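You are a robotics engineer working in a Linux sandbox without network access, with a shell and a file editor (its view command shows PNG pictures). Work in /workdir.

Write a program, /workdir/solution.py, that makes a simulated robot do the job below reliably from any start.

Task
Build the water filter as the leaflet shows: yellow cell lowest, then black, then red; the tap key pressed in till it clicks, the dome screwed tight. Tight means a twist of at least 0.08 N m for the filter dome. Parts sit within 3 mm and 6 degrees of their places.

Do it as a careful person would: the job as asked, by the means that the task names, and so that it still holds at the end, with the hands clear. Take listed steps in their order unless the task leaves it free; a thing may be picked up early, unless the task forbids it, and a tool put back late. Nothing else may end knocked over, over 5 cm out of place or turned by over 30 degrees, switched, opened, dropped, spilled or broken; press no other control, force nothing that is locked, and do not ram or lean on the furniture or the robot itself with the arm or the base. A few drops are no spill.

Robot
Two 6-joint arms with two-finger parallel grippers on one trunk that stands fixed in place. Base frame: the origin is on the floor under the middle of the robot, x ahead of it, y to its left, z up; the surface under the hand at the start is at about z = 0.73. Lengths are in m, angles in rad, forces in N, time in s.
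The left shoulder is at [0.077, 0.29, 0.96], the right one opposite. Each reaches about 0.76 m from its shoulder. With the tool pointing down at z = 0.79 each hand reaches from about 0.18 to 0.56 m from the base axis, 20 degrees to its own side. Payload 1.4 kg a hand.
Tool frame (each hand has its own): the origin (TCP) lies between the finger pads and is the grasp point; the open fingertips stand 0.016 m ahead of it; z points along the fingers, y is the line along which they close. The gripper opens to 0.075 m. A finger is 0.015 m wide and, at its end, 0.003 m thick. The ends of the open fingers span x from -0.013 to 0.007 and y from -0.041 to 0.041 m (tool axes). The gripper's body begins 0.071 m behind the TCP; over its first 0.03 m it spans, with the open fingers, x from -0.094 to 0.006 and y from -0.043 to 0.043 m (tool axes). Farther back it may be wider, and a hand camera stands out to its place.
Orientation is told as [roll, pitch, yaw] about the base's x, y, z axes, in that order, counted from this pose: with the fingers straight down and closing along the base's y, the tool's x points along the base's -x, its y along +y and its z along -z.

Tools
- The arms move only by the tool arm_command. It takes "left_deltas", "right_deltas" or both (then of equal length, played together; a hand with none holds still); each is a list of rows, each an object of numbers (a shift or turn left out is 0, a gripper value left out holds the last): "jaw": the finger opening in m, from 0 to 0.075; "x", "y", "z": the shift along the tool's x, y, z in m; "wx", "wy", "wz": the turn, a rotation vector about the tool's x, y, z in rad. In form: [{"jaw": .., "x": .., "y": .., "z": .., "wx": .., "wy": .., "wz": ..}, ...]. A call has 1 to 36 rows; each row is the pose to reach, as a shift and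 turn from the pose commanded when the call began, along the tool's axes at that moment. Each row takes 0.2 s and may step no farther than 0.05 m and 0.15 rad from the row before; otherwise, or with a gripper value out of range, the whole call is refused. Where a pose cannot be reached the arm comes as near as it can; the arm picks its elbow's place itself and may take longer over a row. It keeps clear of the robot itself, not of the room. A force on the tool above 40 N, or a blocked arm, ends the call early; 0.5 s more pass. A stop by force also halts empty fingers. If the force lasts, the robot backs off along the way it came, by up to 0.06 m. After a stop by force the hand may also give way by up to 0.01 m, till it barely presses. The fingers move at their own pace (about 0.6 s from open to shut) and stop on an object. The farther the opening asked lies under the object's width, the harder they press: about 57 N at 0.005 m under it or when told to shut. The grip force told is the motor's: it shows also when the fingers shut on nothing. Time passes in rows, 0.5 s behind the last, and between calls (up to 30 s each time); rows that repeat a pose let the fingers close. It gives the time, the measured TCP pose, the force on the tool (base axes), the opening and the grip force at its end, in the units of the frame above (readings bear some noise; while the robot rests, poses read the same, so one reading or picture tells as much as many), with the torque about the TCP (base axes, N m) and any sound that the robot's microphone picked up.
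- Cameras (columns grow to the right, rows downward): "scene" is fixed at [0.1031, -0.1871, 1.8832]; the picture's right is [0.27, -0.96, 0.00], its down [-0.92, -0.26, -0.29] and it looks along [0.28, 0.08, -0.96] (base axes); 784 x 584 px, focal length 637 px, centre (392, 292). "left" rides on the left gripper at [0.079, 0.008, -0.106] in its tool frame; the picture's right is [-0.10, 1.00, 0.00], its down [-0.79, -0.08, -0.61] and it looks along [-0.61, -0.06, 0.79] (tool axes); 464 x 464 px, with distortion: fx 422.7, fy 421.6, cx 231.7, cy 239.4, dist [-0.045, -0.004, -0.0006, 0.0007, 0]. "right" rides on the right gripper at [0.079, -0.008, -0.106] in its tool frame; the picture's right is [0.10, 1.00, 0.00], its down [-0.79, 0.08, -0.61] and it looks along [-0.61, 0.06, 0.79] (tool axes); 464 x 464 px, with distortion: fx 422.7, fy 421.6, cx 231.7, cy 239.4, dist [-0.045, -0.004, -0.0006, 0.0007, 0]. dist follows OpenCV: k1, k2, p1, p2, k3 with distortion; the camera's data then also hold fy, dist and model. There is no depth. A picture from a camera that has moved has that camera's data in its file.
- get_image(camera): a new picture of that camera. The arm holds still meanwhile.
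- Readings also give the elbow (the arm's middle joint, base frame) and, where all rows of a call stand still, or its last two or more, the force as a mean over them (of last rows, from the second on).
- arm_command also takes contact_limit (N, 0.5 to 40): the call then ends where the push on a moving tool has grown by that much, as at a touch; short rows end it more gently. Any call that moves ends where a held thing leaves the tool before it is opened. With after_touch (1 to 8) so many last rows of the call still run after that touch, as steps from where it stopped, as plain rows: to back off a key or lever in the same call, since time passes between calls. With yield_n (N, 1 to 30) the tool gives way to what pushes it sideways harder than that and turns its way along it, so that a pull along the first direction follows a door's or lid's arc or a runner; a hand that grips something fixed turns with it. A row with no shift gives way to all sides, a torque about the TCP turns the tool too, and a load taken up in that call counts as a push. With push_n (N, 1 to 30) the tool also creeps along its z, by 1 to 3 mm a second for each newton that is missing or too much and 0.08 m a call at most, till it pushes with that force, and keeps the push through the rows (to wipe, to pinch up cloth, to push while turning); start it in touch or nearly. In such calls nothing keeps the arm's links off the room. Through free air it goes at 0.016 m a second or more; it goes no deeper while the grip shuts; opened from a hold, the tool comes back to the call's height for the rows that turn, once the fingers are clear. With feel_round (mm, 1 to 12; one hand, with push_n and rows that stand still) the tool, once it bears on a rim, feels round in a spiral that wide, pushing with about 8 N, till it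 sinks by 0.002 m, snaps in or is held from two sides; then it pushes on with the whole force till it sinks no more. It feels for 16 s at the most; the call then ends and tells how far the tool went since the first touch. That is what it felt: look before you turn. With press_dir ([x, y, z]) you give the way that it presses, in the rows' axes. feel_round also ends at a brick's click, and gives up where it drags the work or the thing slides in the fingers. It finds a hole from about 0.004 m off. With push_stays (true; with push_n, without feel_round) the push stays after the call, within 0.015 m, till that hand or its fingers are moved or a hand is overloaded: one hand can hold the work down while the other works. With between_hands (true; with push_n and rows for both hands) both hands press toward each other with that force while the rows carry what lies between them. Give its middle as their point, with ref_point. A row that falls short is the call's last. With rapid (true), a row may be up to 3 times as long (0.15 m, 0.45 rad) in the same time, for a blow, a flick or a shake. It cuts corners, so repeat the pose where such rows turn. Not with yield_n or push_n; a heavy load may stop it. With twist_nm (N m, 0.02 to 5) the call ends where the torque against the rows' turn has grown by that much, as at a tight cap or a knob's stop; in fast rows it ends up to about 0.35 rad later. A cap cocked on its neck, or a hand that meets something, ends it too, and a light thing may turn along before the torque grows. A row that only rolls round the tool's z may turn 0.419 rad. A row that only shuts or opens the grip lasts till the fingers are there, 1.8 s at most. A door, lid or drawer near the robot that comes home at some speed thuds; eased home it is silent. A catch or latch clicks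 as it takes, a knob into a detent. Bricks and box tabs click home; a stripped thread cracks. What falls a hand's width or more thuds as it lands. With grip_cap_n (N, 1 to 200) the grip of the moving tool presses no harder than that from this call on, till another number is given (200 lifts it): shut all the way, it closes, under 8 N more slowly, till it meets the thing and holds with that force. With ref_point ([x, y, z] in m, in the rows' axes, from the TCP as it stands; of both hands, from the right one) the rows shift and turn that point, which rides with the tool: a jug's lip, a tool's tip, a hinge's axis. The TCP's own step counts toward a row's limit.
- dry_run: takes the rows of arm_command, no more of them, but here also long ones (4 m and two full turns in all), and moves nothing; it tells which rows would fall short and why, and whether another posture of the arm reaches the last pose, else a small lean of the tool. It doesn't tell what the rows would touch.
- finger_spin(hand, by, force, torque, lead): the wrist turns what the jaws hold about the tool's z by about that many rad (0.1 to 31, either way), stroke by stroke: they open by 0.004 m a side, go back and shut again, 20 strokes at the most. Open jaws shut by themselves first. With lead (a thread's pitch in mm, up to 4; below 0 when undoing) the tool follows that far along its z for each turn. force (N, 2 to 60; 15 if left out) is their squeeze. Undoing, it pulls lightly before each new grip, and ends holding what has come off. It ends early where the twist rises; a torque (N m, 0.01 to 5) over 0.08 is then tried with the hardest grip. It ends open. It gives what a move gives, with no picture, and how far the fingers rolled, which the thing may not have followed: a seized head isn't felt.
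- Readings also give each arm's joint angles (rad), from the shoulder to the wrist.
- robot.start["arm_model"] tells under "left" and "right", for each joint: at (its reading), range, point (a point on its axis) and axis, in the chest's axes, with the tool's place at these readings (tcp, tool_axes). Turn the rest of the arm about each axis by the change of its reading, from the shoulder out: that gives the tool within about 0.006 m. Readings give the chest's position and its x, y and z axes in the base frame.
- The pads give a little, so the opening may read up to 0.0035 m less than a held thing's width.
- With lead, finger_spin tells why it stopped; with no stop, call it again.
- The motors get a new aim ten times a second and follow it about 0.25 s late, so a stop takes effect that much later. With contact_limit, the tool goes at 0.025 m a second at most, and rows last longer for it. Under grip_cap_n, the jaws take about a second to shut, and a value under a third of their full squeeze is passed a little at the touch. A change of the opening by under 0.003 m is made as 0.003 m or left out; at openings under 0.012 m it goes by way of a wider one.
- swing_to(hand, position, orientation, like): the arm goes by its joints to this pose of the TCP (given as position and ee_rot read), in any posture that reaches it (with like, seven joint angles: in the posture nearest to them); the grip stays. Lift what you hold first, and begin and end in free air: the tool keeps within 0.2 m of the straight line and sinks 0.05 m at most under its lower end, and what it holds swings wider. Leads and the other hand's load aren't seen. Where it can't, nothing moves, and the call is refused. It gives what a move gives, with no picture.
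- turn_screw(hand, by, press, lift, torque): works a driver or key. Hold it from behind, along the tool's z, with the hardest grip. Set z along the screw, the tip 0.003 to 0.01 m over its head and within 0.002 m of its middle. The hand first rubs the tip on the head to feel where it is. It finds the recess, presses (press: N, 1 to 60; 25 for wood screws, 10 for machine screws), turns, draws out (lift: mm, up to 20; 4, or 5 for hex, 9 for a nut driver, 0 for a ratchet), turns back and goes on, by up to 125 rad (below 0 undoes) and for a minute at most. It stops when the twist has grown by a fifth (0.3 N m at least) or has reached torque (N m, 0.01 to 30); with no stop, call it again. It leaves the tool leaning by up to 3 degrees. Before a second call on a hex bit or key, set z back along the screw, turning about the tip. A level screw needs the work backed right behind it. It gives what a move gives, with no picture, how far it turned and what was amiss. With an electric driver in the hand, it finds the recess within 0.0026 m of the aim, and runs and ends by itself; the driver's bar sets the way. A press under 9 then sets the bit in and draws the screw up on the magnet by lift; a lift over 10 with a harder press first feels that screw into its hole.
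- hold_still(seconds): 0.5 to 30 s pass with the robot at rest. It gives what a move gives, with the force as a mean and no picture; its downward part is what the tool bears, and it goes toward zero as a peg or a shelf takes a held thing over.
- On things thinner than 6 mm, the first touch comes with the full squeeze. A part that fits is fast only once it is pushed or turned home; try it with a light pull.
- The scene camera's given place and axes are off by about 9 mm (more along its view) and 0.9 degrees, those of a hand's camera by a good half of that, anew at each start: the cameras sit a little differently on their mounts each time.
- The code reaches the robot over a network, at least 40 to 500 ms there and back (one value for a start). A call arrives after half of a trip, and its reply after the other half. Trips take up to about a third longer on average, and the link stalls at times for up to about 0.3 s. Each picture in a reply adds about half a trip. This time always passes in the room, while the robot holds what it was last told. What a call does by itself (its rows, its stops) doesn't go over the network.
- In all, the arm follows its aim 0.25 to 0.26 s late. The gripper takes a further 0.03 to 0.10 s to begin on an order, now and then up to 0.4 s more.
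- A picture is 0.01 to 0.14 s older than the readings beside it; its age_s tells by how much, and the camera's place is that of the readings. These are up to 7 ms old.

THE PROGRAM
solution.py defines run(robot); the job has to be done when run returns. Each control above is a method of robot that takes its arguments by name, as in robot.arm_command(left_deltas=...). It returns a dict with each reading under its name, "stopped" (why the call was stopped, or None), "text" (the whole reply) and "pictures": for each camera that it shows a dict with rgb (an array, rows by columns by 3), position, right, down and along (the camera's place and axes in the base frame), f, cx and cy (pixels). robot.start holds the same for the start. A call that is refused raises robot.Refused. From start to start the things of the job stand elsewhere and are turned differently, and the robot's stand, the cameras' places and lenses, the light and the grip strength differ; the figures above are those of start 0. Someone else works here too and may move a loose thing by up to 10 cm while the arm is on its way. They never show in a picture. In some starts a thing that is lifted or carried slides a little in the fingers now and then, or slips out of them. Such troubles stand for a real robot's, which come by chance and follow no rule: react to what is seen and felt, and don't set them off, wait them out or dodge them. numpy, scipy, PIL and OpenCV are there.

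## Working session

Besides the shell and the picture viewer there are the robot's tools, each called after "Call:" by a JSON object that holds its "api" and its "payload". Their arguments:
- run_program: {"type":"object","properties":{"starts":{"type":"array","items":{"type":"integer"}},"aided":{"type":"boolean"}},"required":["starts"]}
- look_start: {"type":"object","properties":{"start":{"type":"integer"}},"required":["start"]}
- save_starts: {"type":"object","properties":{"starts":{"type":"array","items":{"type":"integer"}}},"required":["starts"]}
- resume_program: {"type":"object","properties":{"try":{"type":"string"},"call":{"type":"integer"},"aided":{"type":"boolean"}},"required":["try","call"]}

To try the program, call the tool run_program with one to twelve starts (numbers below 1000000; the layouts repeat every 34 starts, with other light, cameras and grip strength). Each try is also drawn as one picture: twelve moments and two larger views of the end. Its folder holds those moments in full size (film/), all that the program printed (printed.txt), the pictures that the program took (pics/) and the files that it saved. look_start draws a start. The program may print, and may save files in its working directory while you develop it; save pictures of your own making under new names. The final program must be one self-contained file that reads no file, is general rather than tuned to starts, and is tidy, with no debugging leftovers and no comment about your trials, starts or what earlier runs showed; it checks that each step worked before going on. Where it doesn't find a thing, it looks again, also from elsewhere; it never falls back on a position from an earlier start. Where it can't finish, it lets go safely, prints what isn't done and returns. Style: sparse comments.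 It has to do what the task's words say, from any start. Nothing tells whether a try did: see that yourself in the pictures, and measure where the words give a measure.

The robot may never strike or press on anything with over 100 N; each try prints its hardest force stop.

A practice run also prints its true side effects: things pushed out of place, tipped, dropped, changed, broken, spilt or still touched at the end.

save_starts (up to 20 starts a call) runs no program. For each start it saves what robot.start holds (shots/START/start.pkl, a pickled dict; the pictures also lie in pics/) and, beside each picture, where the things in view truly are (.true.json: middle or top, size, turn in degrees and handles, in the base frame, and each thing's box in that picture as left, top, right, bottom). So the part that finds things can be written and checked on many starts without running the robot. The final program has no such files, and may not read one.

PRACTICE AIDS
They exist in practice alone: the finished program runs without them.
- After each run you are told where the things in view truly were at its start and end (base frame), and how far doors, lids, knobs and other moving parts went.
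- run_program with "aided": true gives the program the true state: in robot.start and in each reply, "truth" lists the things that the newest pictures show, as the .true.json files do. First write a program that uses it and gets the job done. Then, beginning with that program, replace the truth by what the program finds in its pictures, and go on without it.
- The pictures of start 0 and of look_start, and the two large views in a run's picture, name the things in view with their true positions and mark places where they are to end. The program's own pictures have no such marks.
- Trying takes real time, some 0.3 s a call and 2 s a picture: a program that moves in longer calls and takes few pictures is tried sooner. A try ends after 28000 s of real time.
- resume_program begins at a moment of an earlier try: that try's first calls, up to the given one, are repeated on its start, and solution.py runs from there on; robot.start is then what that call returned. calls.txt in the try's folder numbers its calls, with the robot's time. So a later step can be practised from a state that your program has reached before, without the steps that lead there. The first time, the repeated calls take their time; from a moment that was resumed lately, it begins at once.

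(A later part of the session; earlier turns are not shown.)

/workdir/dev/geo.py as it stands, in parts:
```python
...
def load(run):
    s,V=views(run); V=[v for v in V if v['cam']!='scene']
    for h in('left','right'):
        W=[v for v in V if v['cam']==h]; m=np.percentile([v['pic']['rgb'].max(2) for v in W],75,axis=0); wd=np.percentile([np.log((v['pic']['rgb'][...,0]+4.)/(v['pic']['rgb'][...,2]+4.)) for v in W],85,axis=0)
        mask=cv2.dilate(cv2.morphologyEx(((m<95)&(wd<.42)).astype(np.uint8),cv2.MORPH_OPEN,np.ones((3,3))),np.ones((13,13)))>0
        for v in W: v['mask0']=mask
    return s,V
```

```bash
cd /workdir && cat dev/p5.py dev/p6.py
```

```text
# ---------------------------------------------------------------- looking and reaching

class Rig:
    """Both arms and their cameras, with what is known of the room."""

    def __init__(self, robot):
        self.robot, self.rng = robot, np.random.default_rng(0)
        self.left, self.right = self.arms = [Arm(robot, side) for side in ("left", "right")]
        self.left.other, self.right.other = self.right, self.left
        scene = robot.start["pictures"]["scene"]
        u, _, v = np.linalg.svd(np.c_[scene["right"], scene["down"], scene["along"]])
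        self.world = World(self.arms, pose(scene["position"], u @ v))
        self.things = self.world.things
        self.margin = 0.03

    def room(self, arm, **options):
        return Room(self.world, arm, **{"held": arm.held, **options})

    def travel(self, arm, goal, pace=1.0, **options):
        """Takes a free way to a posture."""
        chain = self.room(arm, **options).route(goal, self.margin, self.rng)
        if arm.follow(paced(arm, chain, pace)):
            raise Failed("the arm was stopped on its way")
        arm.offset = np.zeros(3)

    def park(self, arm):
        goal = arm.solve(pose([0.24, 0.31 if arm is self.left else -0.42, 1.0], aim(0.05 if arm is self.left else -0.5, 0.1)))
        if abs(goal - arm.q).max() > 0.1:
            self.travel(arm, goal)

    def snap(self, arm=None):
        """A new picture from an arm's camera or the scene camera, with the fingers masked."""
        name = arm.side if arm else "scene"
        picture = self.robot.get_image(camera=name)["pictures"][name]
        view = View(arm, arm.q.copy(), arm.way.copy()) if arm else View()
        shot = Shot(picture, self.world.camera(view)[0])
        if arm:
            if arm.opening > 0.06 and not arm.held and self.world.finger_sightings(arm) < 4:
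                self.world.see_fingers(shot, view, arm.opening)
            shot.mask_fingers(shot.camera @ inverse(arm.mount()), arm.opening)
        for other in self.arms:
            if other is not arm:
                body = Body(other, other.opening)
                shot.mask_balls(body.centres(other.q[None])[0][~body.tips], body.radii[~body.tips])
                if shot.depth(other.pose[:3, 3]) > 0.1:
                    shot.mask_fingers(other.pose, other.opening, own=False)
        return shot, view

    def observe(self, arm=None, skip=()):
        shot, view = self.snap(arm)
        return shot, view, self.world.recognise_all(shot, view, skip)

    def viewpoint(self, arm, point, distances, liking=None, count=300, margin=0.02):
        """A free posture from which the hand's camera has the point in view above the fingers."""
        sight = unit(arm.camera_rest[:3, :3] @ [0, -0.2, 1])
        azimuth = math.atan2(point[1] - 0.3 * arm.sign, point[0] - 0.06)
        options = []
        for _ in range(count):
            R = aim(azimuth + self.rng.uniform(-1.3, 1.3), self.rng.uniform(-0.6, 0.8)) @ turn(X * self.rng.uniform(-0.3, 0.3))
            T = pose(point - R @ (arm.camera_rest[:3, 3] + sight * self.rng.uniform(*distances)), R)
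            if (q := arm.solve(T, 0.15)) is not None:
                options.append((q, T))
        if options:
            free = self.room(arm).clearance([q for q, _ in options]) > max(self.margin + 0.005, margin)
            options = [option for option, ok in zip(options, free) if ok]
        if not options:
            raise Failed("no place to look from")
        return max(options, key=lambda o: (liking(*o) if liking else 0) - 0.3 * norm(o[0] - arm.q))[0]

    def survey(self):
        """Finds the parts, and calibrates each arm by seeing them from several postures."""
        for arm in self.arms:
            self.park(arm)
        shot, view = self.snap()
        self.world.discover(shot, view, list(SHAPES))
        if "tank" in self.things:
            self.world.middle = self.things["tank"].pose[:2, 3].copy()
        for arm in self.arms:
            visited = []

            def novelty(q, T):
                return min([norm((q - other) * [0.5, 0.5, 0.5, 1, 1, 1]) for other in visited], default=0)

            for offset in (0.3, 0.33, 0.18, 0.18, 0.02, 0.02, 0.0):
                shot, view, _ = self.observe(arm)
                self.world.discover(shot, view, list(SHAPES))
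                visited.append(arm.q)
                point = np.r_[self.world.middle + [-0.04, offset * arm.sign], 0.78]
                self.travel(arm, self.viewpoint(arm, point, (0.25, 0.38), novelty))
            self.observe(arm)
            self.park(arm)
        self.margin = 0.015



# ---------------------------------------------------------------- handling parts

class Joint:
    """How a round part is held and where it goes, in millimetres.

    The fingertips go to the height tips, aside from the axis, where the part has that width.
    The part sits at the height seat on its base, depth below where it first meets it.
    """

    def __init__(self, tips, width, base, seat, depth, radius, lean, aside=0):
        self.base, self.lean = base, lean
        self.tips, self.width, self.seat, self.depth, self.radius, self.aside = \
            np.array([tips, width, seat, depth, radius, aside]) * MM
        self.opening = min(self.width + 0.024, WIDE)

    def holds(self, pitch):
        """Poses of the part in the tool's frame."""
        R = aim(0, pitch)
        return [inverse(pose(Z * self.tips + Y * aside - R @ [-MM, 0, 16 * MM], R)) for aside in {self.aside, -self.aside}]


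JOINTS_OF = {
    "case": Joint(34, 14, "tank", 22, 3, 27.3, 0.05),
    "deck": Joint(17.5, 50, "tank", 117, 8, 66, 0.05),
    "sleeve": Joint(56.5, 49, "deck", -26, 52.4, 20.6, 0.11),
    "yellow": Joint(12, 33, "sleeve", 2.7, 62.3, 16.5, 0.13),
    "black": Joint(12, 33, "sleeve", 22.7, 42.3, 16.5, 0.13),
    "red": Joint(12, 33, "sleeve", 42.7, 22.3, 16.5, 0.13),
    "dome": Joint(12, 58, "sleeve", 52.4, 12.6, 24.6, -0.06),
    "ring": Joint(62, 3.5, "deck", 12.8, 7.7, 70, 0.05, aside=68.2),
    "lid": Joint(19, 25, "ring", 77, 8, 66, 0.05),
}
SPINS = [pose(R=turn(Z * a * math.pi / 12)) for a in range(24)]
SLIDE = np.diag(np.array([1.5 * MM, 0.4 * MM, 1.5 * MM, 0.012, 0.04, 0.012]) ** 2)


class Handler(Rig):
    """Picks parts up and puts them down."""

    def rate(self, arm, hands, rise, **room):
        """How well the arm can come down by rise to each of the tool poses; minus infinity where it can't."""
        ways = [[arm.solve(shifted(T, Z * h), 0.06) for h in (0, rise)] for T in hands]
        able = [i for i, way in enumerate(ways) if all(q is not None for q in way)]
        rates = np.full(len(hands), -np.inf)
        if able:
            q = np.array([[ways[i][0], sum(ways[i]) / 2, ways[i][1]] for i in able])
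            free = self.room(arm, alone=True, held=None, **room).clearance(q.reshape(-1, 6)).reshape(-1, 3).min(1)
            leeway = np.minimum(q - arm.LOW, arm.HIGH - q).min((1, 2))
            ease = (np.minimum(free / 0.015, 1) + 0.7 * np.minimum(leeway / 0.35, 1)
                    - 0.15 * abs(q[:, 0, 4] - math.pi / 2) - 0.08 * abs(q[:, 0, 5]))
            rates[able] = np.where(free > 2 * MM, ease, -np.inf)
        return rates

    def rise(self, name):
        return SHAPES[name].height - JOINTS_OF[name].tips + 0.03

    def rate_picks(self, arm, thing, hold):
        hands = [thing.pose @ S @ inverse(hold) for S in SPINS]
        return self.rate(arm, hands, self.rise(thing.name), opening=JOINTS_OF[thing.name].opening, snug=[thing.name])

    def rate_puts(self, arm, name, goal, hold):
        joint = JOINTS_OF[name]
        hands = [goal @ S @ inverse(hold) for S in SPINS]
        return self.rate(arm, hands, max(self.rise(name), min(joint.depth, joint.tips) + 0.02),
                         opening=joint.width + 0.012, ignore=[name], snug=[*self.built, "tank"])

    def plan(self, thing, goal):
        """The arm, hold and spin with which the thing is best taken to be put at the goal."""
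        options = []
        for arm, pitch in itertools.product(self.arms, np.arange(0, 0.76, 0.125)):
            for hold in JOINTS_OF[thing.name].holds(pitch):
                picks = self.rate_picks(arm, thing, hold)
                if picks.max() > -np.inf:
                    puts = self.rate_puts(arm, thing.name, goal, hold)
                    roomy = np.isfinite(puts).mean() * (2 if thing.name == "dome" else 0.5)
                    options.append((0.7 * picks.max() + puts.max() + roomy - 0.6 * pitch, arm, hold, SPINS[picks.argmax()]))
        return max(options, key=lambda o: o[0], default=[-np.inf])

    def pick(self, thing, arm, hold, spin):
        joint = JOINTS_OF[thing.name]
        self.park(arm.other)
        arm.jaw = joint.opening
        self.travel(arm, arm.solve(shifted(thing.pose @ spin @ inverse(hold), Z * self.rise(thing.name)), 0))
        if thing.name not in self.observe(arm)[2]:
            raise Failed(f"the {thing.name} is not where it was")
        hand = thing.pose @ spin @ inverse(hold)
        arm.settle(hand, within=1.8 * MM)
        arm.set_jaw(0, 5)
        if abs(arm.opening + 1.5 * MM - joint.width) > 3.5 * MM:
            raise Failed(f"the {thing.name} is not in the fingers")
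        taken = inverse(arm.pose) @ thing.pose @ spin
        taken = shifted(taken, Y * (hold - taken)[1, 3])
        arm.held = Thing(thing.name, taken, SLIDE)
        del self.things[thing.name]
        arm.glide(shifted(hand, 0.03 * Z), stride=0.012)

    def gauge(self, arm, cameras):
        """Measures the held part and the things around it in the same pictures."""
        held, hand = arm.held, arm.pose
        L = both(hand[:3, :3]) @ lever(held.pose[:3, 3] - 0.01 * Z)
        part = self.things[held.name] = Thing(held.name, hand @ held.pose, L @ held.spread @ L.T)
        for camera in cameras:
            self.observe(camera)
        del self.things[held.name]
        held.pose = inverse(arm.pose) @ part.pose
        return part.seen

    def watch(self, arm, point):
        """Brings the arm's camera to where it sees the point from the side of the other arm's camera."""
        across = unit((point - (arm.other.pose @ arm.other.mount())[:3, 3])[:2])

        def liking(q, T):
            sight = unit(point - apply(T, arm.camera_rest[:3, 3]))
            return 3 * abs(np.linalg.det([sight[:2], across]))

        arm.jaw = WIDE
        self.travel(arm, self.viewpoint(arm, point, (0.26, 0.36), liking, 400, 0.04))

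    def renew(self, name, T=None, across=1.5 * MM, up=0.3 * MM, tilt=0.004):
        old = self.things.get(name)
        self.things[name] = Thing(name, old.pose if T is None else T, doubt_of(across, up, tilt, 0.02 if name == "tank" else 0.001))

    def seat(self, name):
        joint = JOINTS_OF[name]
        return pose(apply(self.things[joint.base].pose, Z * joint.seat))

    def goal(self, name):
        """Where the part is let go."""
        joint = JOINTS_OF[name]
        return shifted(self.seat(name), Z * max(joint.depth - joint.tips + 3.5 * MM, 0))

    def enter(self, arm, mouth, depth, radius, lean, toward, bias=2 * MM):
        """Dips the held part's edge into the mouth of its seat, lets it centre itself, rights it and lowers it."""
        grip, dip = inverse(arm.held.pose), radius * abs(lean)
        tilted = pose(mouth[:3, 3], turn(np.cross(Z, toward) * lean) @ mouth[:3, :3])
        arm.settle(shifted(tilted, Z * (dip + 2.5 * MM) - toward * bias) @ grip)
        sunk = min(dip + MM, depth)
        stages = [(shifted(tilted, -toward * bias), 3, 0, 0),
                  (shifted(tilted, -toward * bias - Z * MM), 2, 0.2, 1.5),
                  (shifted(tilted, -Z * sunk / 2), 3, 1, 2),
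                  (shifted(mouth, -Z * sunk), math.ceil(abs(lean) / 0.025) + 1, 1, 2.5),
                  (shifted(mouth, -Z * depth), 3 + math.ceil(depth / 0.006), 0, 2.5),
                  (shifted(mouth, -Z * depth), 2, 0, 4)]
        postures, pushes, A, force = [], [], arm.pose @ arm.held.pose, np.zeros(6)
        for B, rows, sideways, down in stages:
            B, last, force = shifted(B, arm.offset), force, np.r_[toward * sideways - Z * down, 0, 0, 0]
            for share in np.arange(1, rows + 1) / rows:
                postures.append(arm.solve(nudged(A, gap(B, A) * share) @ grip, 0))
                pushes.append(last + (force - last) * share)
            A = B
        if any(q is None for q in postures):
            raise Failed("out of reach")
        arm.follow(postures, pushes)
        return gap(arm.pose @ arm.held.pose, shifted(mouth, -Z * depth))

    def hover(self, arm):
        name = arm.held.name
        joint = JOINTS_OF[name]
        spin = SPINS[self.rate_puts(arm, name, self.goal(name), arm.held.pose).argmax()]
        above = shifted(self.seat(name), Z * (joint.depth + 0.012)) @ spin @ inverse(arm.held.pose)
        start = shifted(above, Z * (0.11 if name == "case" else 0.015))
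        self.travel(arm, arm.solve(start, 0))
        self.gauge(arm, [arm])
        arm.glide(shifted(self.seat(name), Z * (joint.depth + 0.012)) @ spin @ inverse(arm.held.pose), stride=0.012)
        return spin

    def release(self, arm):
        name = arm.held.name
        joint = JOINTS_OF[name]
        arm.set_jaw(joint.width + 0.012, 4)
        arm.held = None
        arm.glide(shifted(arm.pose, Z * (0.08 if name == "case" else self.rise(name))), stride=0.012)


# ---------------------------------------------------------------- the tap key

def stem_hold(flip, lean, roll):
    """The key in fingers that close across its stem; they come from its side -x."""
    R = turn(Z * roll) @ turn(-Y * lean) @ np.array([[0, 0, 1], [0, -flip, 0], [flip, 0, 0]])
    tips = Z * (6 if flip > 0 else 3.5) * MM + R[:, 2] * 5.5 * MM
    return inverse(pose(tips - R[:, 2] * 16 * MM, R))


def paddle_hold(flip, pitch):
    R = aim(flip * math.pi / 2, pitch)
    return inverse(pose(Z * 25 * MM - R @ [-MM, 0, 16 * MM], R))


class KeyHandler(Handler):
    def key_options(self, thing):
        options = []
        for arm, flip, lean, roll in itertools.product(self.arms, (1, -1), (0, 0.2, 0.4, 0.6), (0, -0.2, 0.2, -0.4, 0.4)):
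            hold = stem_hold(flip, lean + 0.4 * (flip < 0), roll)
            for S in SPINS[::12]:
                hand = thing.pose @ S @ inverse(hold)
                if hand[2, 2] < -0.5:
                    rate = self.rate(arm, [hand], 0.04, opening=0.028, ignore=["key"], snug=["key"])[0]
                    options.append((rate - 0.8 * abs(roll) - 0.3 * lean - 0.2 * (flip < 0), arm, hold, S))
        return sorted((o for o in options if o[0] > -np.inf), key=lambda o: -o[0])

    def meeting(self, giver, hold, count=1500):
        """Postures in which one hand offers the key and the other takes its paddle."""
        taker, options = giver.other, []
        offering = self.room(giver, opening=0.013, held=None, alone=True)
        taking = self.room(taker, opening=0.03, held=None, alone=True)
        for _ in range(count):
            R = aim(self.rng.uniform(-1.7, 0.3) * giver.sign, self.rng.uniform(0.3, 1.5)) @ turn(Z * self.rng.uniform(-2, 2))
            hand = pose(self.rng.uniform([0.3, -0.12, 0.94], [0.44, 0.12, 1.06]), R)
            if (offer := giver.solve(hand, 0.2)) is None:
                continue
            for flip in (1, -1):
                grip = paddle_hold(flip, 0)
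                T = hand @ hold @ inverse(grip)
                if (take := taker.solve(T, 0.2)) is None or (wait := taker.solve(shifted(T, -0.05 * T[:3, 2]), 0.15)) is None:
                    continue
                a, b = offering.body, taking.body
                apart = cdist(a.centres(offer[None])[0], b.centres(take[None])[0]) - a.radii[:, None] - b.radii
                apart[np.ix_(a.tips, b.tips)] = 1
                free = min(offering.clearance([offer])[0], taking.clearance([take, wait]).min(), 0.04)
                ease = min(giver.leeway(offer), taker.leeway(take), 0.5)
                options.append((min(apart.min(), 0.035) * 40 + free * 20 + ease, hand, grip, apart.min()))
                if len(options) > 60:
                    return max(options, key=lambda o: o[0])
        return max(options, key=lambda o: o[0], default=None)
```

```bash
cd /workdir && cat dev/x4.py dev/spy.py dev/lib.py dev/show.py dev/fake.py dev/build.py tmp/q1.py
```

```text
def rel(a,b): return mm(gap(a,b))
def refind(rig,name):
    rig.things.pop(name,None)
    for a in rig.arms: rig.park(a)
    rig.world.discover(*rig.snap(),[name])
def dokey(rig,robot):
    robot.tag='key'
    for k in range(3):
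        th=rig.things['key']; sc,A,hold,S=rig.key_options(th)[0]; B=A.other; A.jaw=.028
        H=lambda:th.pose@S@inverse(hold)
        rig.travel(A,A.solve(shifted(H(),-.04*H()[:3,2]),0))
        if 'key' in rig.observe(A)[2]: break
        log('key moved'); refind(rig,'key')
    A.settle(H()); A.set_jaw(0,5); taken=inverse(A.pose)@th.pose@S; log('key',A.side,'rate %.2f w %.1f'%(sc,A.opening*1e3),rel(taken,hold))
    A.held=Thing('key',shifted(taken,Y*(hold-taken)[1,3]),SLIDE+np.diag([0,0,0,.01,0,0])); del rig.things['key']; A.glide(shifted(A.pose,.04*Z))
    h=A.held.pose; n=rig.gauge(A,[A]); log(' gauge',n,rel(A.held.pose,h))
    sc,hand,grip,ap=rig.meeting(A,A.held.pose); log(' meeting %.2f %.3f'%(sc,ap))
    rig.travel(A,A.solve(hand,0)); B.jaw=.03
    T=lambda d=0:A.pose@A.held.pose@inverse(grip)@pose([0,0,-d])
    rig.travel(B,B.solve(T(.05),0)); h=A.held.pose; n=rig.gauge(A,[A,B]); log(' gauge',n,rel(A.held.pose,h))
    B.glide(T(.022)); h=A.held.pose; n=rig.gauge(A,[B,A]); log(' gauge',n,rel(A.held.pose,h))
    B.settle(T(),-T()[:3,2]); log(' at',rel(B.pose,T())); key=A.pose@A.held.pose; taken=inverse(B.pose)@key
    B.set_jaw(0,5); log(' w %.1f %.1f'%(B.opening*1e3,A.opening*1e3),rel(A.pose@A.held.pose,key)); rig.snap(A); rig.snap(B)
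    taken=inverse(B.pose)@A.pose@A.held.pose
    A.set_jaw(.034,4); A.held=None; A.glide(A.pose@pose([0,0,-.05])); A.set_jaw(WIDE)
    B.held=Thing('key',shifted(taken,Y*(grip-taken)[1,3]),SLIDE+np.diag([0,0,0,.001,0,.001])); n=rig.gauge(B,[A,B]); log(' gauge',n,rel(B.held.pose,grip))
    rig.park(A); robot.tag='tap'
    mouth=lambda S:pose(apply(rig.things['tank'].pose,TAP),settled('tank',rig.things['tank'].pose)[:3,:3])@S
    r=rig.rate(B,[shifted(mouth(S),-.016*Z)@inverse(B.held.pose) for S in SPINS[::12]],.04,opening=.014,snug=['tank']); S=SPINS[::12][r.argmax()]; log(' rates',r)
    up=lambda z:shifted(mouth(S),Z*z)@inverse(B.held.pose)
    rig.travel(B,B.solve(up(.03),0)); rig.renew('tank'); B.glide(up(.008)); f=lambda:gap(B.pose@B.held.pose,mouth(S)); e0=f(); n=rig.gauge(B,[B]); e1=f()
    try: rig.watch(A,mouth(S)[:3,3]); n2=rig.gauge(B,[A,B])
    except Failed as e: n2=str(e)
    log(' own',n,mm(e1-e0),'both',n2,mm(f()-e0))
    for k in range(3):
        e=rig.enter(B,mouth(S),.008,.0066,.25,unit(B.pose[:3,0]*[1,1,0])*(-1)**k,.0015); log(' enter',mm(e),B.wrench().round(1)[:3])
        if e[2]<.004: break
        B.glide(up(.008)); rig.gauge(B,[A,B])
    for F in (4,6,8,10,12,15,18,22):
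        p=B.pose@B.held.pose; m=mouth(S); B.heard=''
        q=B.solve(pose([m[0,3],m[1,3],p[2,3]],m[:3,:3])@inverse(B.held.pose),0); B.follow([q]*3,[0,0,-F,0,0,0]); rig.snap(A)
        e=f(); log(' push',F,mm(e),B.wrench().round(1)[:3],robot.log[-2][B.side+'_wrist_force'],robot.truth['tank']['tilt'],robot.truth['tank']['centre'])
        if 'click' in B.heard or robot.truth['tank']['tilt']>3: break
    B.follow([q]*3); B.set_jaw(.014); B.held=None; B.glide(shifted(B.pose,.05*Z)); rig.snap(A); log(robot.truth['key'],robot.truth['tank'])
    rig.renew('tank'); rig.renew('key',shifted(mouth(S),-.016*Z))
@spied
def run(robot):
    rig=KeyHandler(robot); rig.built=[]; rig.survey(); log('found',len(rig.things))
    try: dokey(rig,robot)
    except Exception: log(traceback.format_exc()[-600:]); return
    for name in ('case','deck','sleeve','yellow','black','red','dome'):
        robot.tag=name; J=JOINTS_OF[name]
        for k in range(3):
            try:
                if name not in rig.things: refind(rig,name)
                sc,arm,hold,spin=rig.plan(rig.things[name],rig.goal(name))
                rig.pick(rig.things[name],arm,hold,spin); break
            except Failed as e: log(e); rig.things.pop(name,None)
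        log(name,arm.side,'pitch %.2f w %.1f'%(math.acos(-hold[2,2]),arm.opening*1e3),'taken',rel(arm.held.pose,hold)[:3])
        for n in rig.built+['tank']: rig.renew(n)
        spin=rig.hover(arm)
        for k in range(3):
            rig.gauge(arm,[arm]); u=unit(arm.pose[:3,0]*[1,1,0]); u=turn(Z*k*2)@u
            low=apply(inverse(arm.held.pose),np.array([[5.5,0,16],[-5,0,16]])*MM)[:,2].min()
            depth=J.depth if J.depth<.015 or name=='sleeve' else low-.001
            e=rig.enter(arm,shifted(rig.seat(name),Z*J.depth)@spin,depth,J.radius,J.lean*(1.5 if name=='dome' else 1),u); log('  enter',mm(depth),mm(e)[:5],'F',arm.wrench().round(1)[:3])
            if e[2]<.002: break
            arm.glide(shifted(rig.seat(name),Z*(J.depth+.012))@spin@inverse(arm.held.pose),stride=.006)
        if name=='dome': break
        rig.release(arm); rig.renew(name,rig.seat(name),up=.002,tilt=.03); rig.built.append(name)
        s=name in rig.observe(arm)[2]
        tr=robot.truth; log('  seen',s,rel(rig.things[name].pose,rig.seat(name))[:5],'true',mm(np.array(tr[name]['centre'])-tr['tank']['centre']))
    robot.tag='screw'; P=arm.pose@arm.held.pose; grip=inverse(arm.held.pose); yaw0=None
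    at=lambda a,z:pose([P[0,3],P[1,3],z],turn(Z*a)@settled('dome',P)[:3,:3])@grip
    ok=[a for a in np.arange(-2,2,.1) if arm.solve(at(a,P[2,3]),.1) is not None]; a=0; log('range',min(ok),max(ok))
    for stroke in range(6):
        while a>min(ok)+.15:
            z=(arm.pose@arm.held.pose)[2,3]
            r=arm.follow([arm.solve(at(a-d,z),0) for d in (.04,.08,.12)],[0,0,-3,0,0,0]); a-=.12; w=arm.wrench()
            if round(a/.12)%3==0 or abs(w[5])>.15:
                rig.snap(arm); t=robot.truth
                log('a %.2f'%a,'z %.1f'%((arm.pose@arm.held.pose)[2,3]*1e3-742),'tq %.2f'%w[5],robot.log[-2][arm.side+'_ft_torque'][2],[t[n]['yaw'] for n in('dome','sleeve','deck','tank')],t['dome']['centre'][2],t['dome']['tilt'])
            if abs(w[5])>.6: return
        z=(arm.pose@arm.held.pose)[2,3]; arm.set_jaw(.072,4); arm.follow([arm.solve(at(b,z),0) for b in np.arange(a,max(ok),.1)]); a=max(ok)-.05; arm.settle(at(a,z)); arm.set_jaw(0,5)

# ======== development only
import pickle, time, traceback
np.set_printoptions(precision=4, suppress=True, linewidth=170)
SHORT={'filter tank':'tank','tap key':'key','mineral stone case':'case','filter deck':'deck','cartridge sleeve':'sleeve','sand cell':'yellow','charcoal cell':'black','resin cell':'red','filter dome':'dome','tank ring':'ring','tank lid':'lid','teak board':'board'}
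class Spy:
    def __init__(s,r): s.r=r; s.start=r.start; s.Refused=r.Refused; s.log=[]; s.tag=''; s.truth={}; s.fits=[]; s.t=0; s.eat(r.start)
    def eat(s,o): s.truth.update({SHORT[t['name']]:t for t in o.get('truth',[]) if t['name'] in SHORT}); s.t=o.get('t',s.t)
    def __getattr__(s,n):
        def f(**k):
            o=getattr(s.r,n)(**k); s.log.append(dict(o,call=n,tag=s.tag,args=k)); s.eat(o)
            if o.get('stopped'): log('   [stop]',o['stopped'])
            for l in o.get('text','').split('\n'):
                if 'sound' in l or 'heard' in l or 'out of reach' in l: log('   [txt]',l)
            return o
        return f
SPY=None
def log(*a):
    with open('dev.txt','a') as f: print(f'[{len(SPY.log)} {SPY.t:.0f}s]',*a,file=f)
def mm(v): return (np.asarray(v)*1e3).round(1)
_init=Shot.__init__
def _i(self,*a): _init(self,*a); self.index=len(SPY.log)-1
Shot.__init__=_i
_find=Shot.find
def _f(self,shape,*a,**k):
    m=_find(self,shape,*a,**k)
    if m.pose is not None and m.shown>.1: SPY.fits.append((self.index,next((n for n,s in SHAPES.items() if s is shape),None),inverse(self.camera)@m.pose,m.edges,m.colour,m.shown,self.camera,np.packbits(self.masked>0)))
    return m
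Shot.find=_f
def spied(f):
    def run(robot):
        global SPY
        SPY=Spy(robot)
        try: f(SPY)
        except Exception: log(traceback.format_exc()[-900:])
        finally: pickle.dump((robot.start,SPY.log),open('log.pkl','wb')); pickle.dump(SPY.fits,open('fits.pkl','wb')); pickle.dump(FOLLOW,open('follow.pkl','wb')); print('cpu',round(time.process_time()))
    return run
FOLLOW=[]
_fo=Arm.follow
def _follow(self,postures,push=np.zeros(6),**k):
    q0=self.q.copy(); r=_fo(self,postures,push,**k)
    FOLLOW.append(dict(side=self.side,q0=q0,P=np.array(postures),q=self.q.copy(),drive=self.drive.copy(),push=np.array(push),held=self.held and self.held.name,stop=r,strain=self.strain(),i=len(SPY.log)-1)); return r
Arm.follow=_follow
import sys,os,pickle,json,glob,time
os.environ['OMP_NUM_THREADS']='1'; os.environ['OPENBLAS_NUM_THREADS']='1'
sys.path.insert(0,'/workdir/dev')
for _f in sorted(glob.glob('/workdir/dev/p[0-9].py')): exec(compile(open(_f).read(),_f,'exec'))
from sheet import sheet
np.set_printoptions(precision=4,suppress=True,linewidth=170); cv2.setNumThreads(1)
SHORT={'filter tank':'tank','tap key':'key','mineral stone case':'case','filter deck':'deck','cartridge sleeve':'sleeve','sand cell':'yellow','charcoal cell':'black','resin cell':'red','filter dome':'dome','tank ring':'ring','tank lid':'lid','teak board':'board'}
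def camof(pic):
    U,_,V=np.linalg.svd(np.stack([pic['right'],pic['down'],pic['along']],1)); return pose(pic['position'],U@V)
def draw(shot,rgb,items,scale=1):
    im=np.clip(rgb[:,:,::-1]*min(2.,235/np.percentile(rgb,99.5)),0,255).astype(np.uint8); im=cv2.resize(im,None,fx=scale,fy=scale,interpolation=cv2.INTER_CUBIC)
    for k in cv2.findContours(cv2.resize(shot.masked,im.shape[1::-1]),cv2.RETR_LIST,cv2.CHAIN_APPROX_SIMPLE)[0]: cv2.polylines(im,[k],True,(160,0,160))
    for shape,T,txt in items:
        if T is None: continue
        _,u,_,ok=shot.outline(shape,T)
        for p in u[ok&shot.in_picture(u)]: cv2.circle(im,tuple((((p+.5)*scale-.5)*8).astype(int).tolist()),5,(0,255,0),-1,cv2.LINE_AA,3)
        c=shot.pixels(T[:3,3])*scale
        if abs(c).max()<3000: cv2.putText(im,txt,tuple(c.astype(int).tolist()),0,.4,(0,255,255),1)
    return im
IDX=[0,1,3,4,5,6]
def logviews(run):
    s,L=pickle.load(open(f'/workdir/runs/{run}/log.pkl','rb')); last=dict(s); V=[]; way={h:np.zeros(6) for h in('left','right')}; TT={}
    for l in [s]+L:
        for t in l.get('truth',[]):
            if t['name'] in SHORT: TT.setdefault(SHORT[t['name']],t)
    for i,l in enumerate(L):
        if 't' in l:
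            for h in way:
                d=(np.array(l[h+'_joint angles'])-last[h+'_joint angles'])[IDX]; way[h]=np.clip(way[h]+d/.004,-1,1)
        last.update(l); TT.update({SHORT[t['name']]:t for t in l.get('truth',[]) if t['name'] in SHORT})
        for c,p in l.get('pictures',{}).items():
            v=dict(i=i,cam=c,pic=p,tag=l.get('tag'),truth=dict(TT))
            if c!='scene': v.update(q=np.array(last[c+'_joint angles'])[IDX],way=way[c].copy(),w=last[c+'_grip_width'])
            V.append(v)
    return s,V
def replay(run,h):
    s,L=pickle.load(open(f'/workdir/runs/{run}/log.pkl','rb')); K=Linkage(h)
    P=lambda o:pose(o[h+'_position'],Rotation.from_euler('xyz',o[h+'_ee_rot']).as_matrix()@FINGERS_DOWN); T=P(s); out=[]
    for i,l in enumerate(L):
        if l['call']=='arm_command' and h+'_deltas' in l['args']:
            rows=[T@pose([r[c] for c in 'xyz'],turn([r['w'+c] for c in 'xyz'])) for r in l['args'][h+'_deltas']]; T=P(l) if l['stopped'] else rows[-1]
            out.append(dict(i=i,tag=l['tag'],cmd=np.array([K.solve_nominal(r) for r in rows]),q=K.solve_nominal(P(l)),l=l))
    return out
def fitsheet(run,idx,cols=4,scale=1,out='/workdir/tmp/s.png',only=None):
    s,L=pickle.load(open(f'/workdir/runs/{run}/log.pkl','rb')); F=pickle.load(open(f'/workdir/runs/{run}/fits.pkl','rb')); ims=[]
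    for i in idx:
        cam,p=next(iter(L[i]['pictures'].items())); sh=Shot(p,np.eye(4)); it=[]; txt=[]
        for f in F:
            if f[0]==i and f[1] and (not only or f[1] in only):
                sh.masked=np.unpackbits(f[7])[:sh.masked.size].reshape(sh.masked.shape); it.append((SHAPES[f[1]],f[2],'')); txt.append('%s %.2f %.2f %.2f'%(f[1],*f[3:6]))
        im=draw(sh,p['rgb'],it,scale)
        if cam=='scene': im=cv2.resize(im[int(100*scale):int(564*scale),int(120*scale):int(584*scale)],(int(464*scale),)*2)
        else: im=im[::-1,::-1].copy()
        for k,t in enumerate([f'{i} {cam} {L[i]["tag"]}']+txt): cv2.putText(im,t,(3,12+12*k),0,.4,(0,255,255),1)
        ims.append(im)
    while len(ims)%cols: ims.append(ims[0]*0)
    if os.path.exists(out): os.remove(out)
    cv2.imwrite(out,np.vstack([np.hstack(ims[k:k+cols]) for k in range(0,len(ims),cols)]))
def pics(run,tag=None):
    s,L=pickle.load(open(f'/workdir/runs/{run}/log.pkl','rb')); return [i for i,l in enumerate(L) if l.get('pictures') and (tag is None or l['tag']==tag)]
# show.py RUN tag|indices [cols] [scale] [only,...]
exec(open('/workdir/dev/lib.py').read())
a=sys.argv; idx=eval(a[2]) if a[2][0] in '[r' and a[2][:3] not in('red','rin') else pics(a[1],a[2]); print(list(idx))
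fitsheet(a[1],idx,int(a[3]) if len(a)>3 else 4,float(a[4]) if len(a)>4 else .85,only=a[5].split(',') if len(a)>5 else None)
# kinematic stand-in for catching plain bugs
exec(open('/workdir/dev/lib.py').read())
class Fake:
    class Refused(Exception): pass
    def __init__(s,k):
        s.start=pickle.load(open(f'/workdir/shots/{k}/start.pkl','rb')); s.o=dict(s.start); s.L={h:Linkage(h) for h in('left','right')}
        s.T={h:pose(s.o[h+'_position'],Rotation.from_euler('xyz',s.o[h+'_ee_rot']).as_matrix()@FINGERS_DOWN) for h in s.L}
    def arm_command(s,**k):
        for h in s.L:
            if h+'_deltas' in k:
                r=k[h+'_deltas'][-1]; T=s.T[h]=s.T[h]@pose([r[c] for c in 'xyz'],turn([r['w'+c] for c in 'xyz'])); s.o['t']+=.2*len(k[h+'_deltas'])+.7
                s.o.update({h+'_position':T[:3,3],h+'_ee_rot':Rotation.from_matrix(T[:3,:3]@FINGERS_DOWN).as_euler('xyz'),h+'_joint angles':np.insert(s.L[h].solve_nominal(T),2,0),h+'_grip_width':r['jaw']})
        return dict(s.o,pictures={})
    def get_image(s,camera):
        p=dict(s.start['pictures'][camera])
        if camera!='scene': p['rgb']=p['rgb']*0+100
        return dict(pictures={camera:p},text='')
if __name__=='__main__':
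    os.chdir('/workdir/tmp'); exec(open('/workdir/solution.py').read()); run(Fake(int(sys.argv[1])))
import sys,glob
s=''.join(open(f).read() for f in sorted(glob.glob('/workdir/dev/p[0-9].py')))
if len(sys.argv)>1: s+=open('/workdir/dev/spy.py').read()+open(f'/workdir/dev/{sys.argv[1]}.py').read()
compile(s,'solution.py','exec'); open('/workdir/solution.py','w').write(s.rstrip()+'\n'); print(s.count('\n'),'lines')
exec(open('/workdir/dev/lib.py').read())
run,h,a,b=sys.argv[1],sys.argv[2],int(sys.argv[3]),int(sys.argv[4]); K=Linkage(h)
for r in replay(run,h):
    if a<=r['i']<=b:
        l=r['l']; q=np.array(l[h+'_joint angles'])[IDX]
        extra=[x for x in l['text'].split('\n') if not x.startswith(('t:','left','right','chest'))]
        print(r['i'],len(r['cmd']),'t',l['t'],'q',q,'lag',((r['cmd'][-1]-q)*1e3).round(),'z',l[h+'_position'][2],'F',l[h+'_wrist_force'],'w',l[h+'_grip_width'],l['stopped'],extra)
```

View /workdir/start0/pics/000_scene.png

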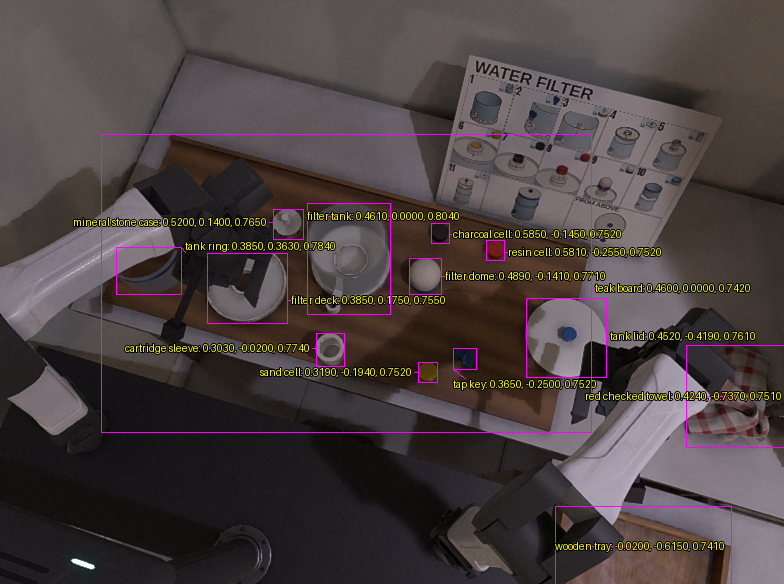

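```bash
cd /workdir && ls runs/010_start0 runs/010_start0/film; cat runs/010_start0/dev.txt; echo; cat runs/010_start7/dev.txt | cut -c1-200; python -c "
import pickle
T=pickle.load(open('tmp/truth.pkl','rb'))
print(type(T)); 
k=0
print(T[0] if isinstance(T,(list,dict)) else '')
"
```

```text
runs/010_start0:
calls.txt
dev.txt
film
film.png
fits.pkl
follow.pkl
log.pkl
pics
printed.txt
solution.py

runs/010_start0/film:
00_0s.png
01_23s.png
02_48s.png
03_68s.png
04_93s.png
05_117s.png
06_152s.png
07_181s.png
08_227s.png
09_268s.png
10_340s.png
11_397s.png
[35 68s] found 11
[39 76s] key right rate 1.56 w 12.5 [-0.4 -0.6  0.4  3.5  0.3  1.1]
[41 77s]  gauge 1 [ -0.3   0.4   0.6 -26.2   8.5  18.5]
[41 77s]  meeting 2.63 0.040
[45 87s]  gauge 2 [  0.   -0.   -0.2   9.6  31.4 -16.1]
[48 88s]  gauge 2 [ -0.5  -0.    0.2  -9.8 -21.4  -7.2]
[52 95s]  at [-0.2 -0.2  2.5  2.3  1.3 -1.7]
[53 96s]  w 7.3 12.5 [0. 0. 0. 0. 0. 0.]
[60 100s]  gauge 2 [  2.4   0.2  -0.8  10.2 -13.7   0.2]
[61 104s]  rates [0.5622   -inf]
[64 112s]  own 1 [ -0.5   0.5  -1.9  52.3 -18.5  27. ] both no place to look from [ -0.5   0.5  -1.9  52.3 -18.5  27. ]
[69 124s]  enter [ 0.2  0.  -2.  -4.6  0.6  6.2] [-0.5 -0.6 -5.4]
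[71 126s]  push 4 [ -0.2   0.7 -10.8  -1.9   3.1   1.3] [ 0.4 -1.3 -3.2] [-1.7, 1.6, 3.6] 0 [0.461, 0.0, 0.804]
[73 127s]  push 6 [ -0.3  -0.4 -11.3  -1.1   3.8  -0.7] [-0.  -0.4 -6.1] [-1.1, 1.4, 5.4] 0 [0.461, 0.0, 0.804]
[75 128s]  push 8 [ -0.2  -0.3 -11.3  -2.1   4.8   0.4] [-0.6  1.3 -8.7] [-0.6, -0.9, 6.0] 0 [0.461, 0.0, 0.804]
[77 129s]  push 10 [ -0.6  -0.3 -13.   -3.2   3.7  -0.3] [-0.8 -0.1 -9.2] [0.5, -0.4, 8.1] 0 [0.461, 0.0, 0.804]
[78 131s]    [txt] heard: snap
[79 131s]  push 12 [ -1.2  -0.7 -16.9   2.6   7.4  -2.7] [  0.   -0.1 -11.9] [-0.4, 1.9, 11.4] 0 [0.461, 0.0, 0.805]
[81 132s]  push 15 [ -1.1  -0.1 -17.7  -1.2   3.7  -1.6] [  0.3   0.8 -14.6] [-1.4, -0.4, 14.2] 0 [0.461, 0.0, 0.805]
[83 133s]  push 18 [ -1.9  -0.1 -18.4  -0.2   6.5  -3.3] [  0.8  -1.3 -18. ] [0.1, -0.3, 17.9] 1 [0.46, 0.0, 0.805]
[85 134s]  push 22 [ -2.1   0.5 -19.1   2.7   7.6   4.3] [  1.3  -0.2 -22.4] [-1.1, -0.6, 22.2] 1 [0.459, 0.0, 0.806]
[89 138s] {'name': 'tap key', 'centre': [0.38, 0.0, 0.804], 'size': [0.03, 0.021, 0.04], 'yaw': 89.0, 'tilt': 2, 'foot_top_z': [0.784, 0.825]} {'name': 'filter tank', 'centre': [0.461, 0.0, 0.804], 'size': [0.148, 0.186, 0.125], 'yaw': -90.0, 'tilt': 0, 'foot_top_z': [0.742, 0.867]}
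[94 147s] case left pitch 0.38 w 12.5 taken [-0.6  0.   0.4]
[103 163s]   enter 3.0 [-0.9 -0.2 -0.9  2.   6.3] F [ 0.7  0.1 -5.1]
[106 167s]   seen True [ 0.1  0.4 -0.7  0.5  1.2] true [ 18.   1. -17.]
[109 176s] the deck is not where it was
[116 190s] deck left pitch 0.38 w 48.8 taken [0.3 0.  1.4]
[124 204s]   enter 8.0 [-0.9  0.7  0.3  8.5 13.5] F [ 0.7 -0.2 -6. ]
[127 206s]   seen True [-0.6 -0.   0.5 -1.5  0.5] true [18.  0. 68.]
[133 218s] sleeve right pitch 0.50 w 47.2 taken [1.6 0.  0.2]
[142 237s]   enter 52.4 [-0.8  0.   0.1 -7.4  6.9] F [ 0.2 -0.4 -6.3]
[145 239s]   seen True [0.6 1.2 0.3 6.8 0.5] true [18.  0. 62.]
[151 249s] yellow right pitch 0.38 w 31.4 taken [-0.5  0.  -0.2]
[158 262s]   enter 12.9 [-5.3 -2.   8.  -0.8  6.1] F [ 1.5  0.5 -5.1]
[165 275s]   enter 12.5 [  4.4   0.3   0.9   1.4 -12.6] F [-1.6 -0.2 -3.1]
[168 278s]   seen False [ 0.1  0.  -0.   0.   0. ] true [17.  0. 44.]
[176 290s] black right pitch 0.38 w 31.7 taken [-2.  0. -1.]
[184 304s]   enter 7.9 [ 0.7 -1.5 -0.7 -6.7  5.8] F [-0.6  0.5 -4.9]
[187 306s]   seen False [0.  0.1 0.1 0.  0. ] true [17.  0. 64.]
[195 319s] red right pitch 0.38 w 31.4 taken [-1.2  0.  -0.8]
[204 334s]   enter 11.6 [-4.8 -3.6  6.8 -9.1 10.2] F [ 0.7  1.1 -5.8]
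[211 348s]   enter 12.2 [  1.1  -2.3   5.8  -3.8 -11.2] F [-0.7  0.3 -5.2]
[218 362s]   enter 11.4 [-3.1  3.6  6.4 15.5  5.5] F [ 0.7 -0.6 -3.6]
[222 366s]   seen False [-0.  0. -0.  0.  0.] true [19. -1. 98.]
[227 375s] dome right pitch 0.75 w 57.4 taken [ 1.4  0.  -0. ]
[235 389s]   enter 12.6 [ -0.1  -0.1  -2.8 -11.7  19.9] F [-0.8 -0.1 -5.9]
[235 389s] range -1.1999999999999993 1.400000000000003
[237 390s] a -0.12 z 141.2 tq -0.26 0.06 [156.0, 18.0, -106.0, -90.0] 0.914 0
[239 392s] a -0.24 z 141.5 tq -0.38 0.05 [150.0, 18.0, -106.0, -90.0] 0.914 0
[241 393s] a -0.36 z 141.9 tq -0.31 0.02 [143.0, 18.0, -106.0, -90.0] 0.914 0
[244 396s] a -0.60 z 141.7 tq -0.43 0.04 [129.0, 18.0, -106.0, -90.0] 0.913 0
[246 397s] a -0.72 z 142.2 tq -0.62 0.04 [122.0, 18.0, -106.0, -90.0] 0.913 0

[35 84s] found 11
[42 98s] key left rate 1.32 w 12.5 [ 0.3 -0.6 -0.5  3.4  6.7  6.1]
[44 100s]  gauge 1 [ 2.3 -0.  -0.6  4.5  7.1 25.8]
[44 100s]  meeting 2.66 0.045
[48 107s]  gauge 2 [ 0.3  0.3  0.1 38.3 -6.4 -6.9]
[51 110s]  gauge 2 [ -0.6  -0.4   0.4 -52.3  10.7  -3.9]
[53 114s]  at [-0.5 -0.5 -0.9 -3.2  9.3 -2. ]
[54 116s]  w 7.0 12.2 [ 0.3 -0.2  0.3 -1.  -1.7 -0. ]
[61 121s]  gauge 2 [ -0.3  -0.4   0.5  18.5  -2.5 -64.5]
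[62 125s]  rates [-inf -inf]
[65 131s]  own 1 [ -1.3  -1.3   1.3 -16.1  20.4  -8.1] both no place to look from [ -1.3  -1.3   1.3 -16.1  20.4  -8.1]
[70 145s]  enter [-1.2 -0.8 -0.7  1.1 -2.6 -0.6] [-0.3  0.5 -6.1]
[72 146s]  push 4 [-0.9 -1.3 -8.4 -3.5  4.7  1.2] [ 0.9  0.6 -4. ] [-1.3, -2.0, 3.7] 0 [0.411, 0.05, 0.804]
[74 148s]  push 6 [-0.8 -0.8 -8.8 -7.4  0.9 -3.7] [ 0.2  0.6 -6.9] [-1.1, -2.7, 4.9] 0 [0.411, 0.05, 0.804]
[76 149s]  push 8 [-0.6 -1.1 -9.6 -5.1  4.3 -1.9] [-0.3 -1.2 -8.4] [1.0, 2.0, 7.8] 0 [0.411, 0.05, 0.804]
[78 151s]  push 10 [ -0.8  -1.1 -10.1  -6.    3.2  -0.7] [ -0.8  -0.7 -10.4] [1.3, 1.5, 9.1] 0 [0.411, 0.05, 0.804]
[79 153s]    [txt] heard: snap
[80 153s]  push 12 [ -0.8  -1.3 -14.1  -2.1   2.2  -1.6] [ 0.7 -0.1 -9.6] [1.2, 0.7, 8.0] 0 [0.411, 0.05, 0.804]
[82 154s]  push 15 [ -1.5  -0.8 -15.7  -3.6   3.2   2.4] [  0.9   1.4 -14.4] [-1.2, -1.6, 13.5] 0 [0.411, 0.05, 0.805]
[84 156s]  push 18 [ -1.2  -1.5 -16.6  -5.2   4.3   1. ] [  1.3   0.8 -18. ] [-1.1, 0.0, 17.1] 0 [0.41, 0.05, 0.805]
[86 158s]  push 22 [ -2.3  -1.8 -17.3 -10.    5.9   3.3] [  0.7   0.8 -22.5] [-0.1, 0.6, 21.9] 1 [0.41, 0.05, 0.805]
[90 162s] {'name': 'tap key', 'centre': [0.33, 0.049, 0.804], 'size': [0.03, 0.021, 0.04], 'yaw': 87.0, 'tilt': 0, 'foot_top_z': [0.784, 0.824]} {'name': 'filter tank', 'centre': [0.411, 0.05, 0.804],
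[96 176s] case left pitch 0.38 w 12.7 taken [-0.1  0.   0.1]
[103 189s]   enter 3.0 [-0.1 -1.2 -0.2 -2.9  6.4] F [ 0.9  0.1 -5.8]
[106 193s]   seen True [ 0.3 -0.1 -0.6  4.5 -0.7] true [ 19.   0. -17.]
[111 202s] deck left pitch 0.25 w 48.7 taken [-1.8  0.  -0.5]
[120 219s]   enter 8.0 [ 0.4 -0.1 -0.4  1.3  7.1] F [ 0.4  0.2 -4.4]
[123 222s]   seen True [ 0.7 -0.1  0.1 -2.5  0.1] true [19.  0. 68.]
[128 231s] sleeve left pitch 0.38 w 47.5 taken [-0.3  0.   1.5]
[137 250s]   enter 52.4 [-4.4  1.4  0.2  7.  15.9] F [ 0.2 -0.5 -6.4]
[140 253s]   seen True [-1.   0.5  0.2  4.6 -0.6] true [17.  1. 62.]
[148 269s] yellow right pitch 0.38 w 31.2 taken [ 0.8  0.  -0. ]
[157 287s]   enter 13.2 [-2.5 -3.5  8.  -0.9 -7.5] F [ 1.3  1.6 -5.6]
[164 302s]   enter 13.0 [  2.7  -0.6   8.    2.3 -16.8] F [-0.5  0.4 -5.2]
[168 311s]   enter 13.5 [ 0.4  3.2  0.2  9.7 -2.1] F [-0.2 -1.1 -2.3]
[171 314s]   seen False [ 0.1 -0.2  0.   0.   0. ] true [17.  1. 44.]
[176 323s] black right pitch 0.38 w 31.4 taken [ 0.5  0.  -0.3]
[184 340s]   enter 12.5 [-5.  -2.8  7.4 -3.3  4.9] F [ 1.4  1.4 -5.3]
[191 354s]   enter 12.8 [  3.4  -2.7   8.   -5.2 -18.4] F [-0.1  0.7 -3.7]
[193 356s] ):
  File "solution.py", line 1438, in run
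    try: f(SPY)
         ~^^^^^
  File "solution.py", line 1513, in run
    e=rig.enter(arm,shifted(rig.seat(name),Z*J.depth)@spin,depth,J.radius,J.lean*(1.5 if name=='dome' else 1),u); log('  enter',mm(depth),mm(e)[:5],'F',arm.wrench().round(1)[:3])
  File "solution.py", line 1316, in enter
    arm.settle(shifted(tilted, Z * (dip + 2.5 * MM) - toward * bias) @ grip)
    ~~~~~~~~~~^^^^^^^^^^^^^^^^^^^^^^^^^^^^^^^^^^^^^^^^^^^^^^^^^^^^^^^^^^^^^^
  File "solution.py", line 950, in settle
    self.glide(shifted(T, 0.008 * back), T, stride=0.008)
    ~~~~~~~~~~^^^^^^^^^^^^^^^^^^^^^^^^^^^^^^^^^^^^^^^^^^^
  File "solution.py", line 945, in glide
    if self.follow(self.line(*poses, stride=stride)):
                   ~~~~~~~~~^^^^^^^^^^^^^^^^^^^^^^^
  File "solution.py", line 941, in line
    raise Failed("out of reach")
<run_path>.Failed: out of reach

<class 'dict'>
{'mineral stone case': {'name': 'mineral stone case', 'centre': [0.52, 0.14, 0.765], 'size': [0.054, 0.054, 0.047], 'yaw': -90.0, 'tilt': 0, 'foot_top_z': [0.742, 0.789]}, 'filter deck': {'name': 'filter deck', 'centre': [0.385, 0.175, 0.755], 'size': [0.15, 0.15, 0.027], 'yaw': -90.0, 'tilt': 0, 'foot_top_z': [0.742, 0.769]}, 'cartridge sleeve': {'name': 'cartridge sleeve', 'centre': [0.303, -0.02, 0.774], 'size': [0.049, 0.049, 0.065], 'yaw': 49.0, 'tilt': 0, 'foot_top_z': [0.742, 0.807]}, 'sand cell': {'name': 'sand cell', 'centre': [0.319, -0.194, 0.752], 'size': [0.033, 0.033, 0.02], 'yaw': -147.0, 'tilt': 0, 'foot_top_z': [0.742, 0.762]}, 'charcoal cell': {'name': 'charcoal cell', 'centre': [0.585, -0.145, 0.752], 'size': [0.033, 0.033, 0.02], 'yaw': 146.0, 'tilt': 0, 'foot_top_z': [0.742, 0.762]}, 'resin cell': {'name': 'resin cell', 'centre': [0.581, -0.255, 0.752], 'size': [0.033, 0.033, 0.02], 'yaw': -18.0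, 'tilt': 0, 'foot_top_z': [0.742, 0.762]}, 'tank ring': {'name': 'tank ring', 'centre': [0.385, 0.363, 0.784], 'size': [0.14, 0.14, 0.085], 'yaw': -84.0, 'tilt': 0, 'foot_top_z': [0.742, 0.827]}, 'tank lid': {'name': 'tank lid', 'centre': [0.452, -0.419, 0.761], 'size': [0.146, 0.146, 0.039], 'yaw': -134.0, 'tilt': 0, 'foot_top_z': [0.742, 0.781], 'box': [163, 184, 309, 302]}, 'tap key': {'name': 'tap key', 'centre': [0.365, -0.25, 0.752], 'size': [0.03, 0.021, 0.04], 'yaw': -9.0, 'tilt': 108, 'foot_top_z': [0.736, 0.768], 'box': [402, 162, 452, 198]}, 'filter dome': {'name': 'filter dome', 'centre': [0.489, -0.141, 0.771], 'size': [0.058, 0.058, 0.059], 'yaw': 179.0, 'tilt': 0, 'foot_top_z': [0.742, 0.801], 'box': [448, 263, 477, 326]}, 'filter tank': {'name': 'filter tank', 'centre': [0.461, 0.0, 0.804], 'size': [0.148, 0.186, 0.125], 'yaw': -90.0, 'tilt': 0, 'foot_top_z': [0.742, 0.867]}, 'teak board': {'name': 'teak board', 'centre': [0.46, 0.0, 0.742], 'size': [0.86, 0.36, 0.024], 'yaw': -90.0, 'tilt': 0, 'foot_top_z': [0.73, 0.754], 'box': [213, 65, 476, 368]}, 'red checked towel': {'name': 'red checked towel', 'centre': [0.424, -0.737, 0.751], 'corners': [[0.518, -0.779, 0.738], [0.467, -0.63, 0.741], [0.346, -0.67, 0.74], [0.41, -0.83, 0.746]], 'top_z': 0.807, 'own_corners': [[0.417, -0.645, 0.731], [0.355, -0.778, 0.731], [0.43, -0.826, 0.741], [0.454, -0.665, 0.731]], 'lies_open': 0.25, 'box': [-13, 164, 30, 273]}, 'wooden tray': {'name': 'wooden tray', 'centre': [-0.02, -0.615, 0.741], 'size': [0.4, 0.28, 0.062], 'yaw': 0.0, 'tilt': 0, 'foot_top_z': [0.71, 0.772], 'handles': [[-0.215, -0.615, 0.766], [0.174, -0.615, 0.766]]}}
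```

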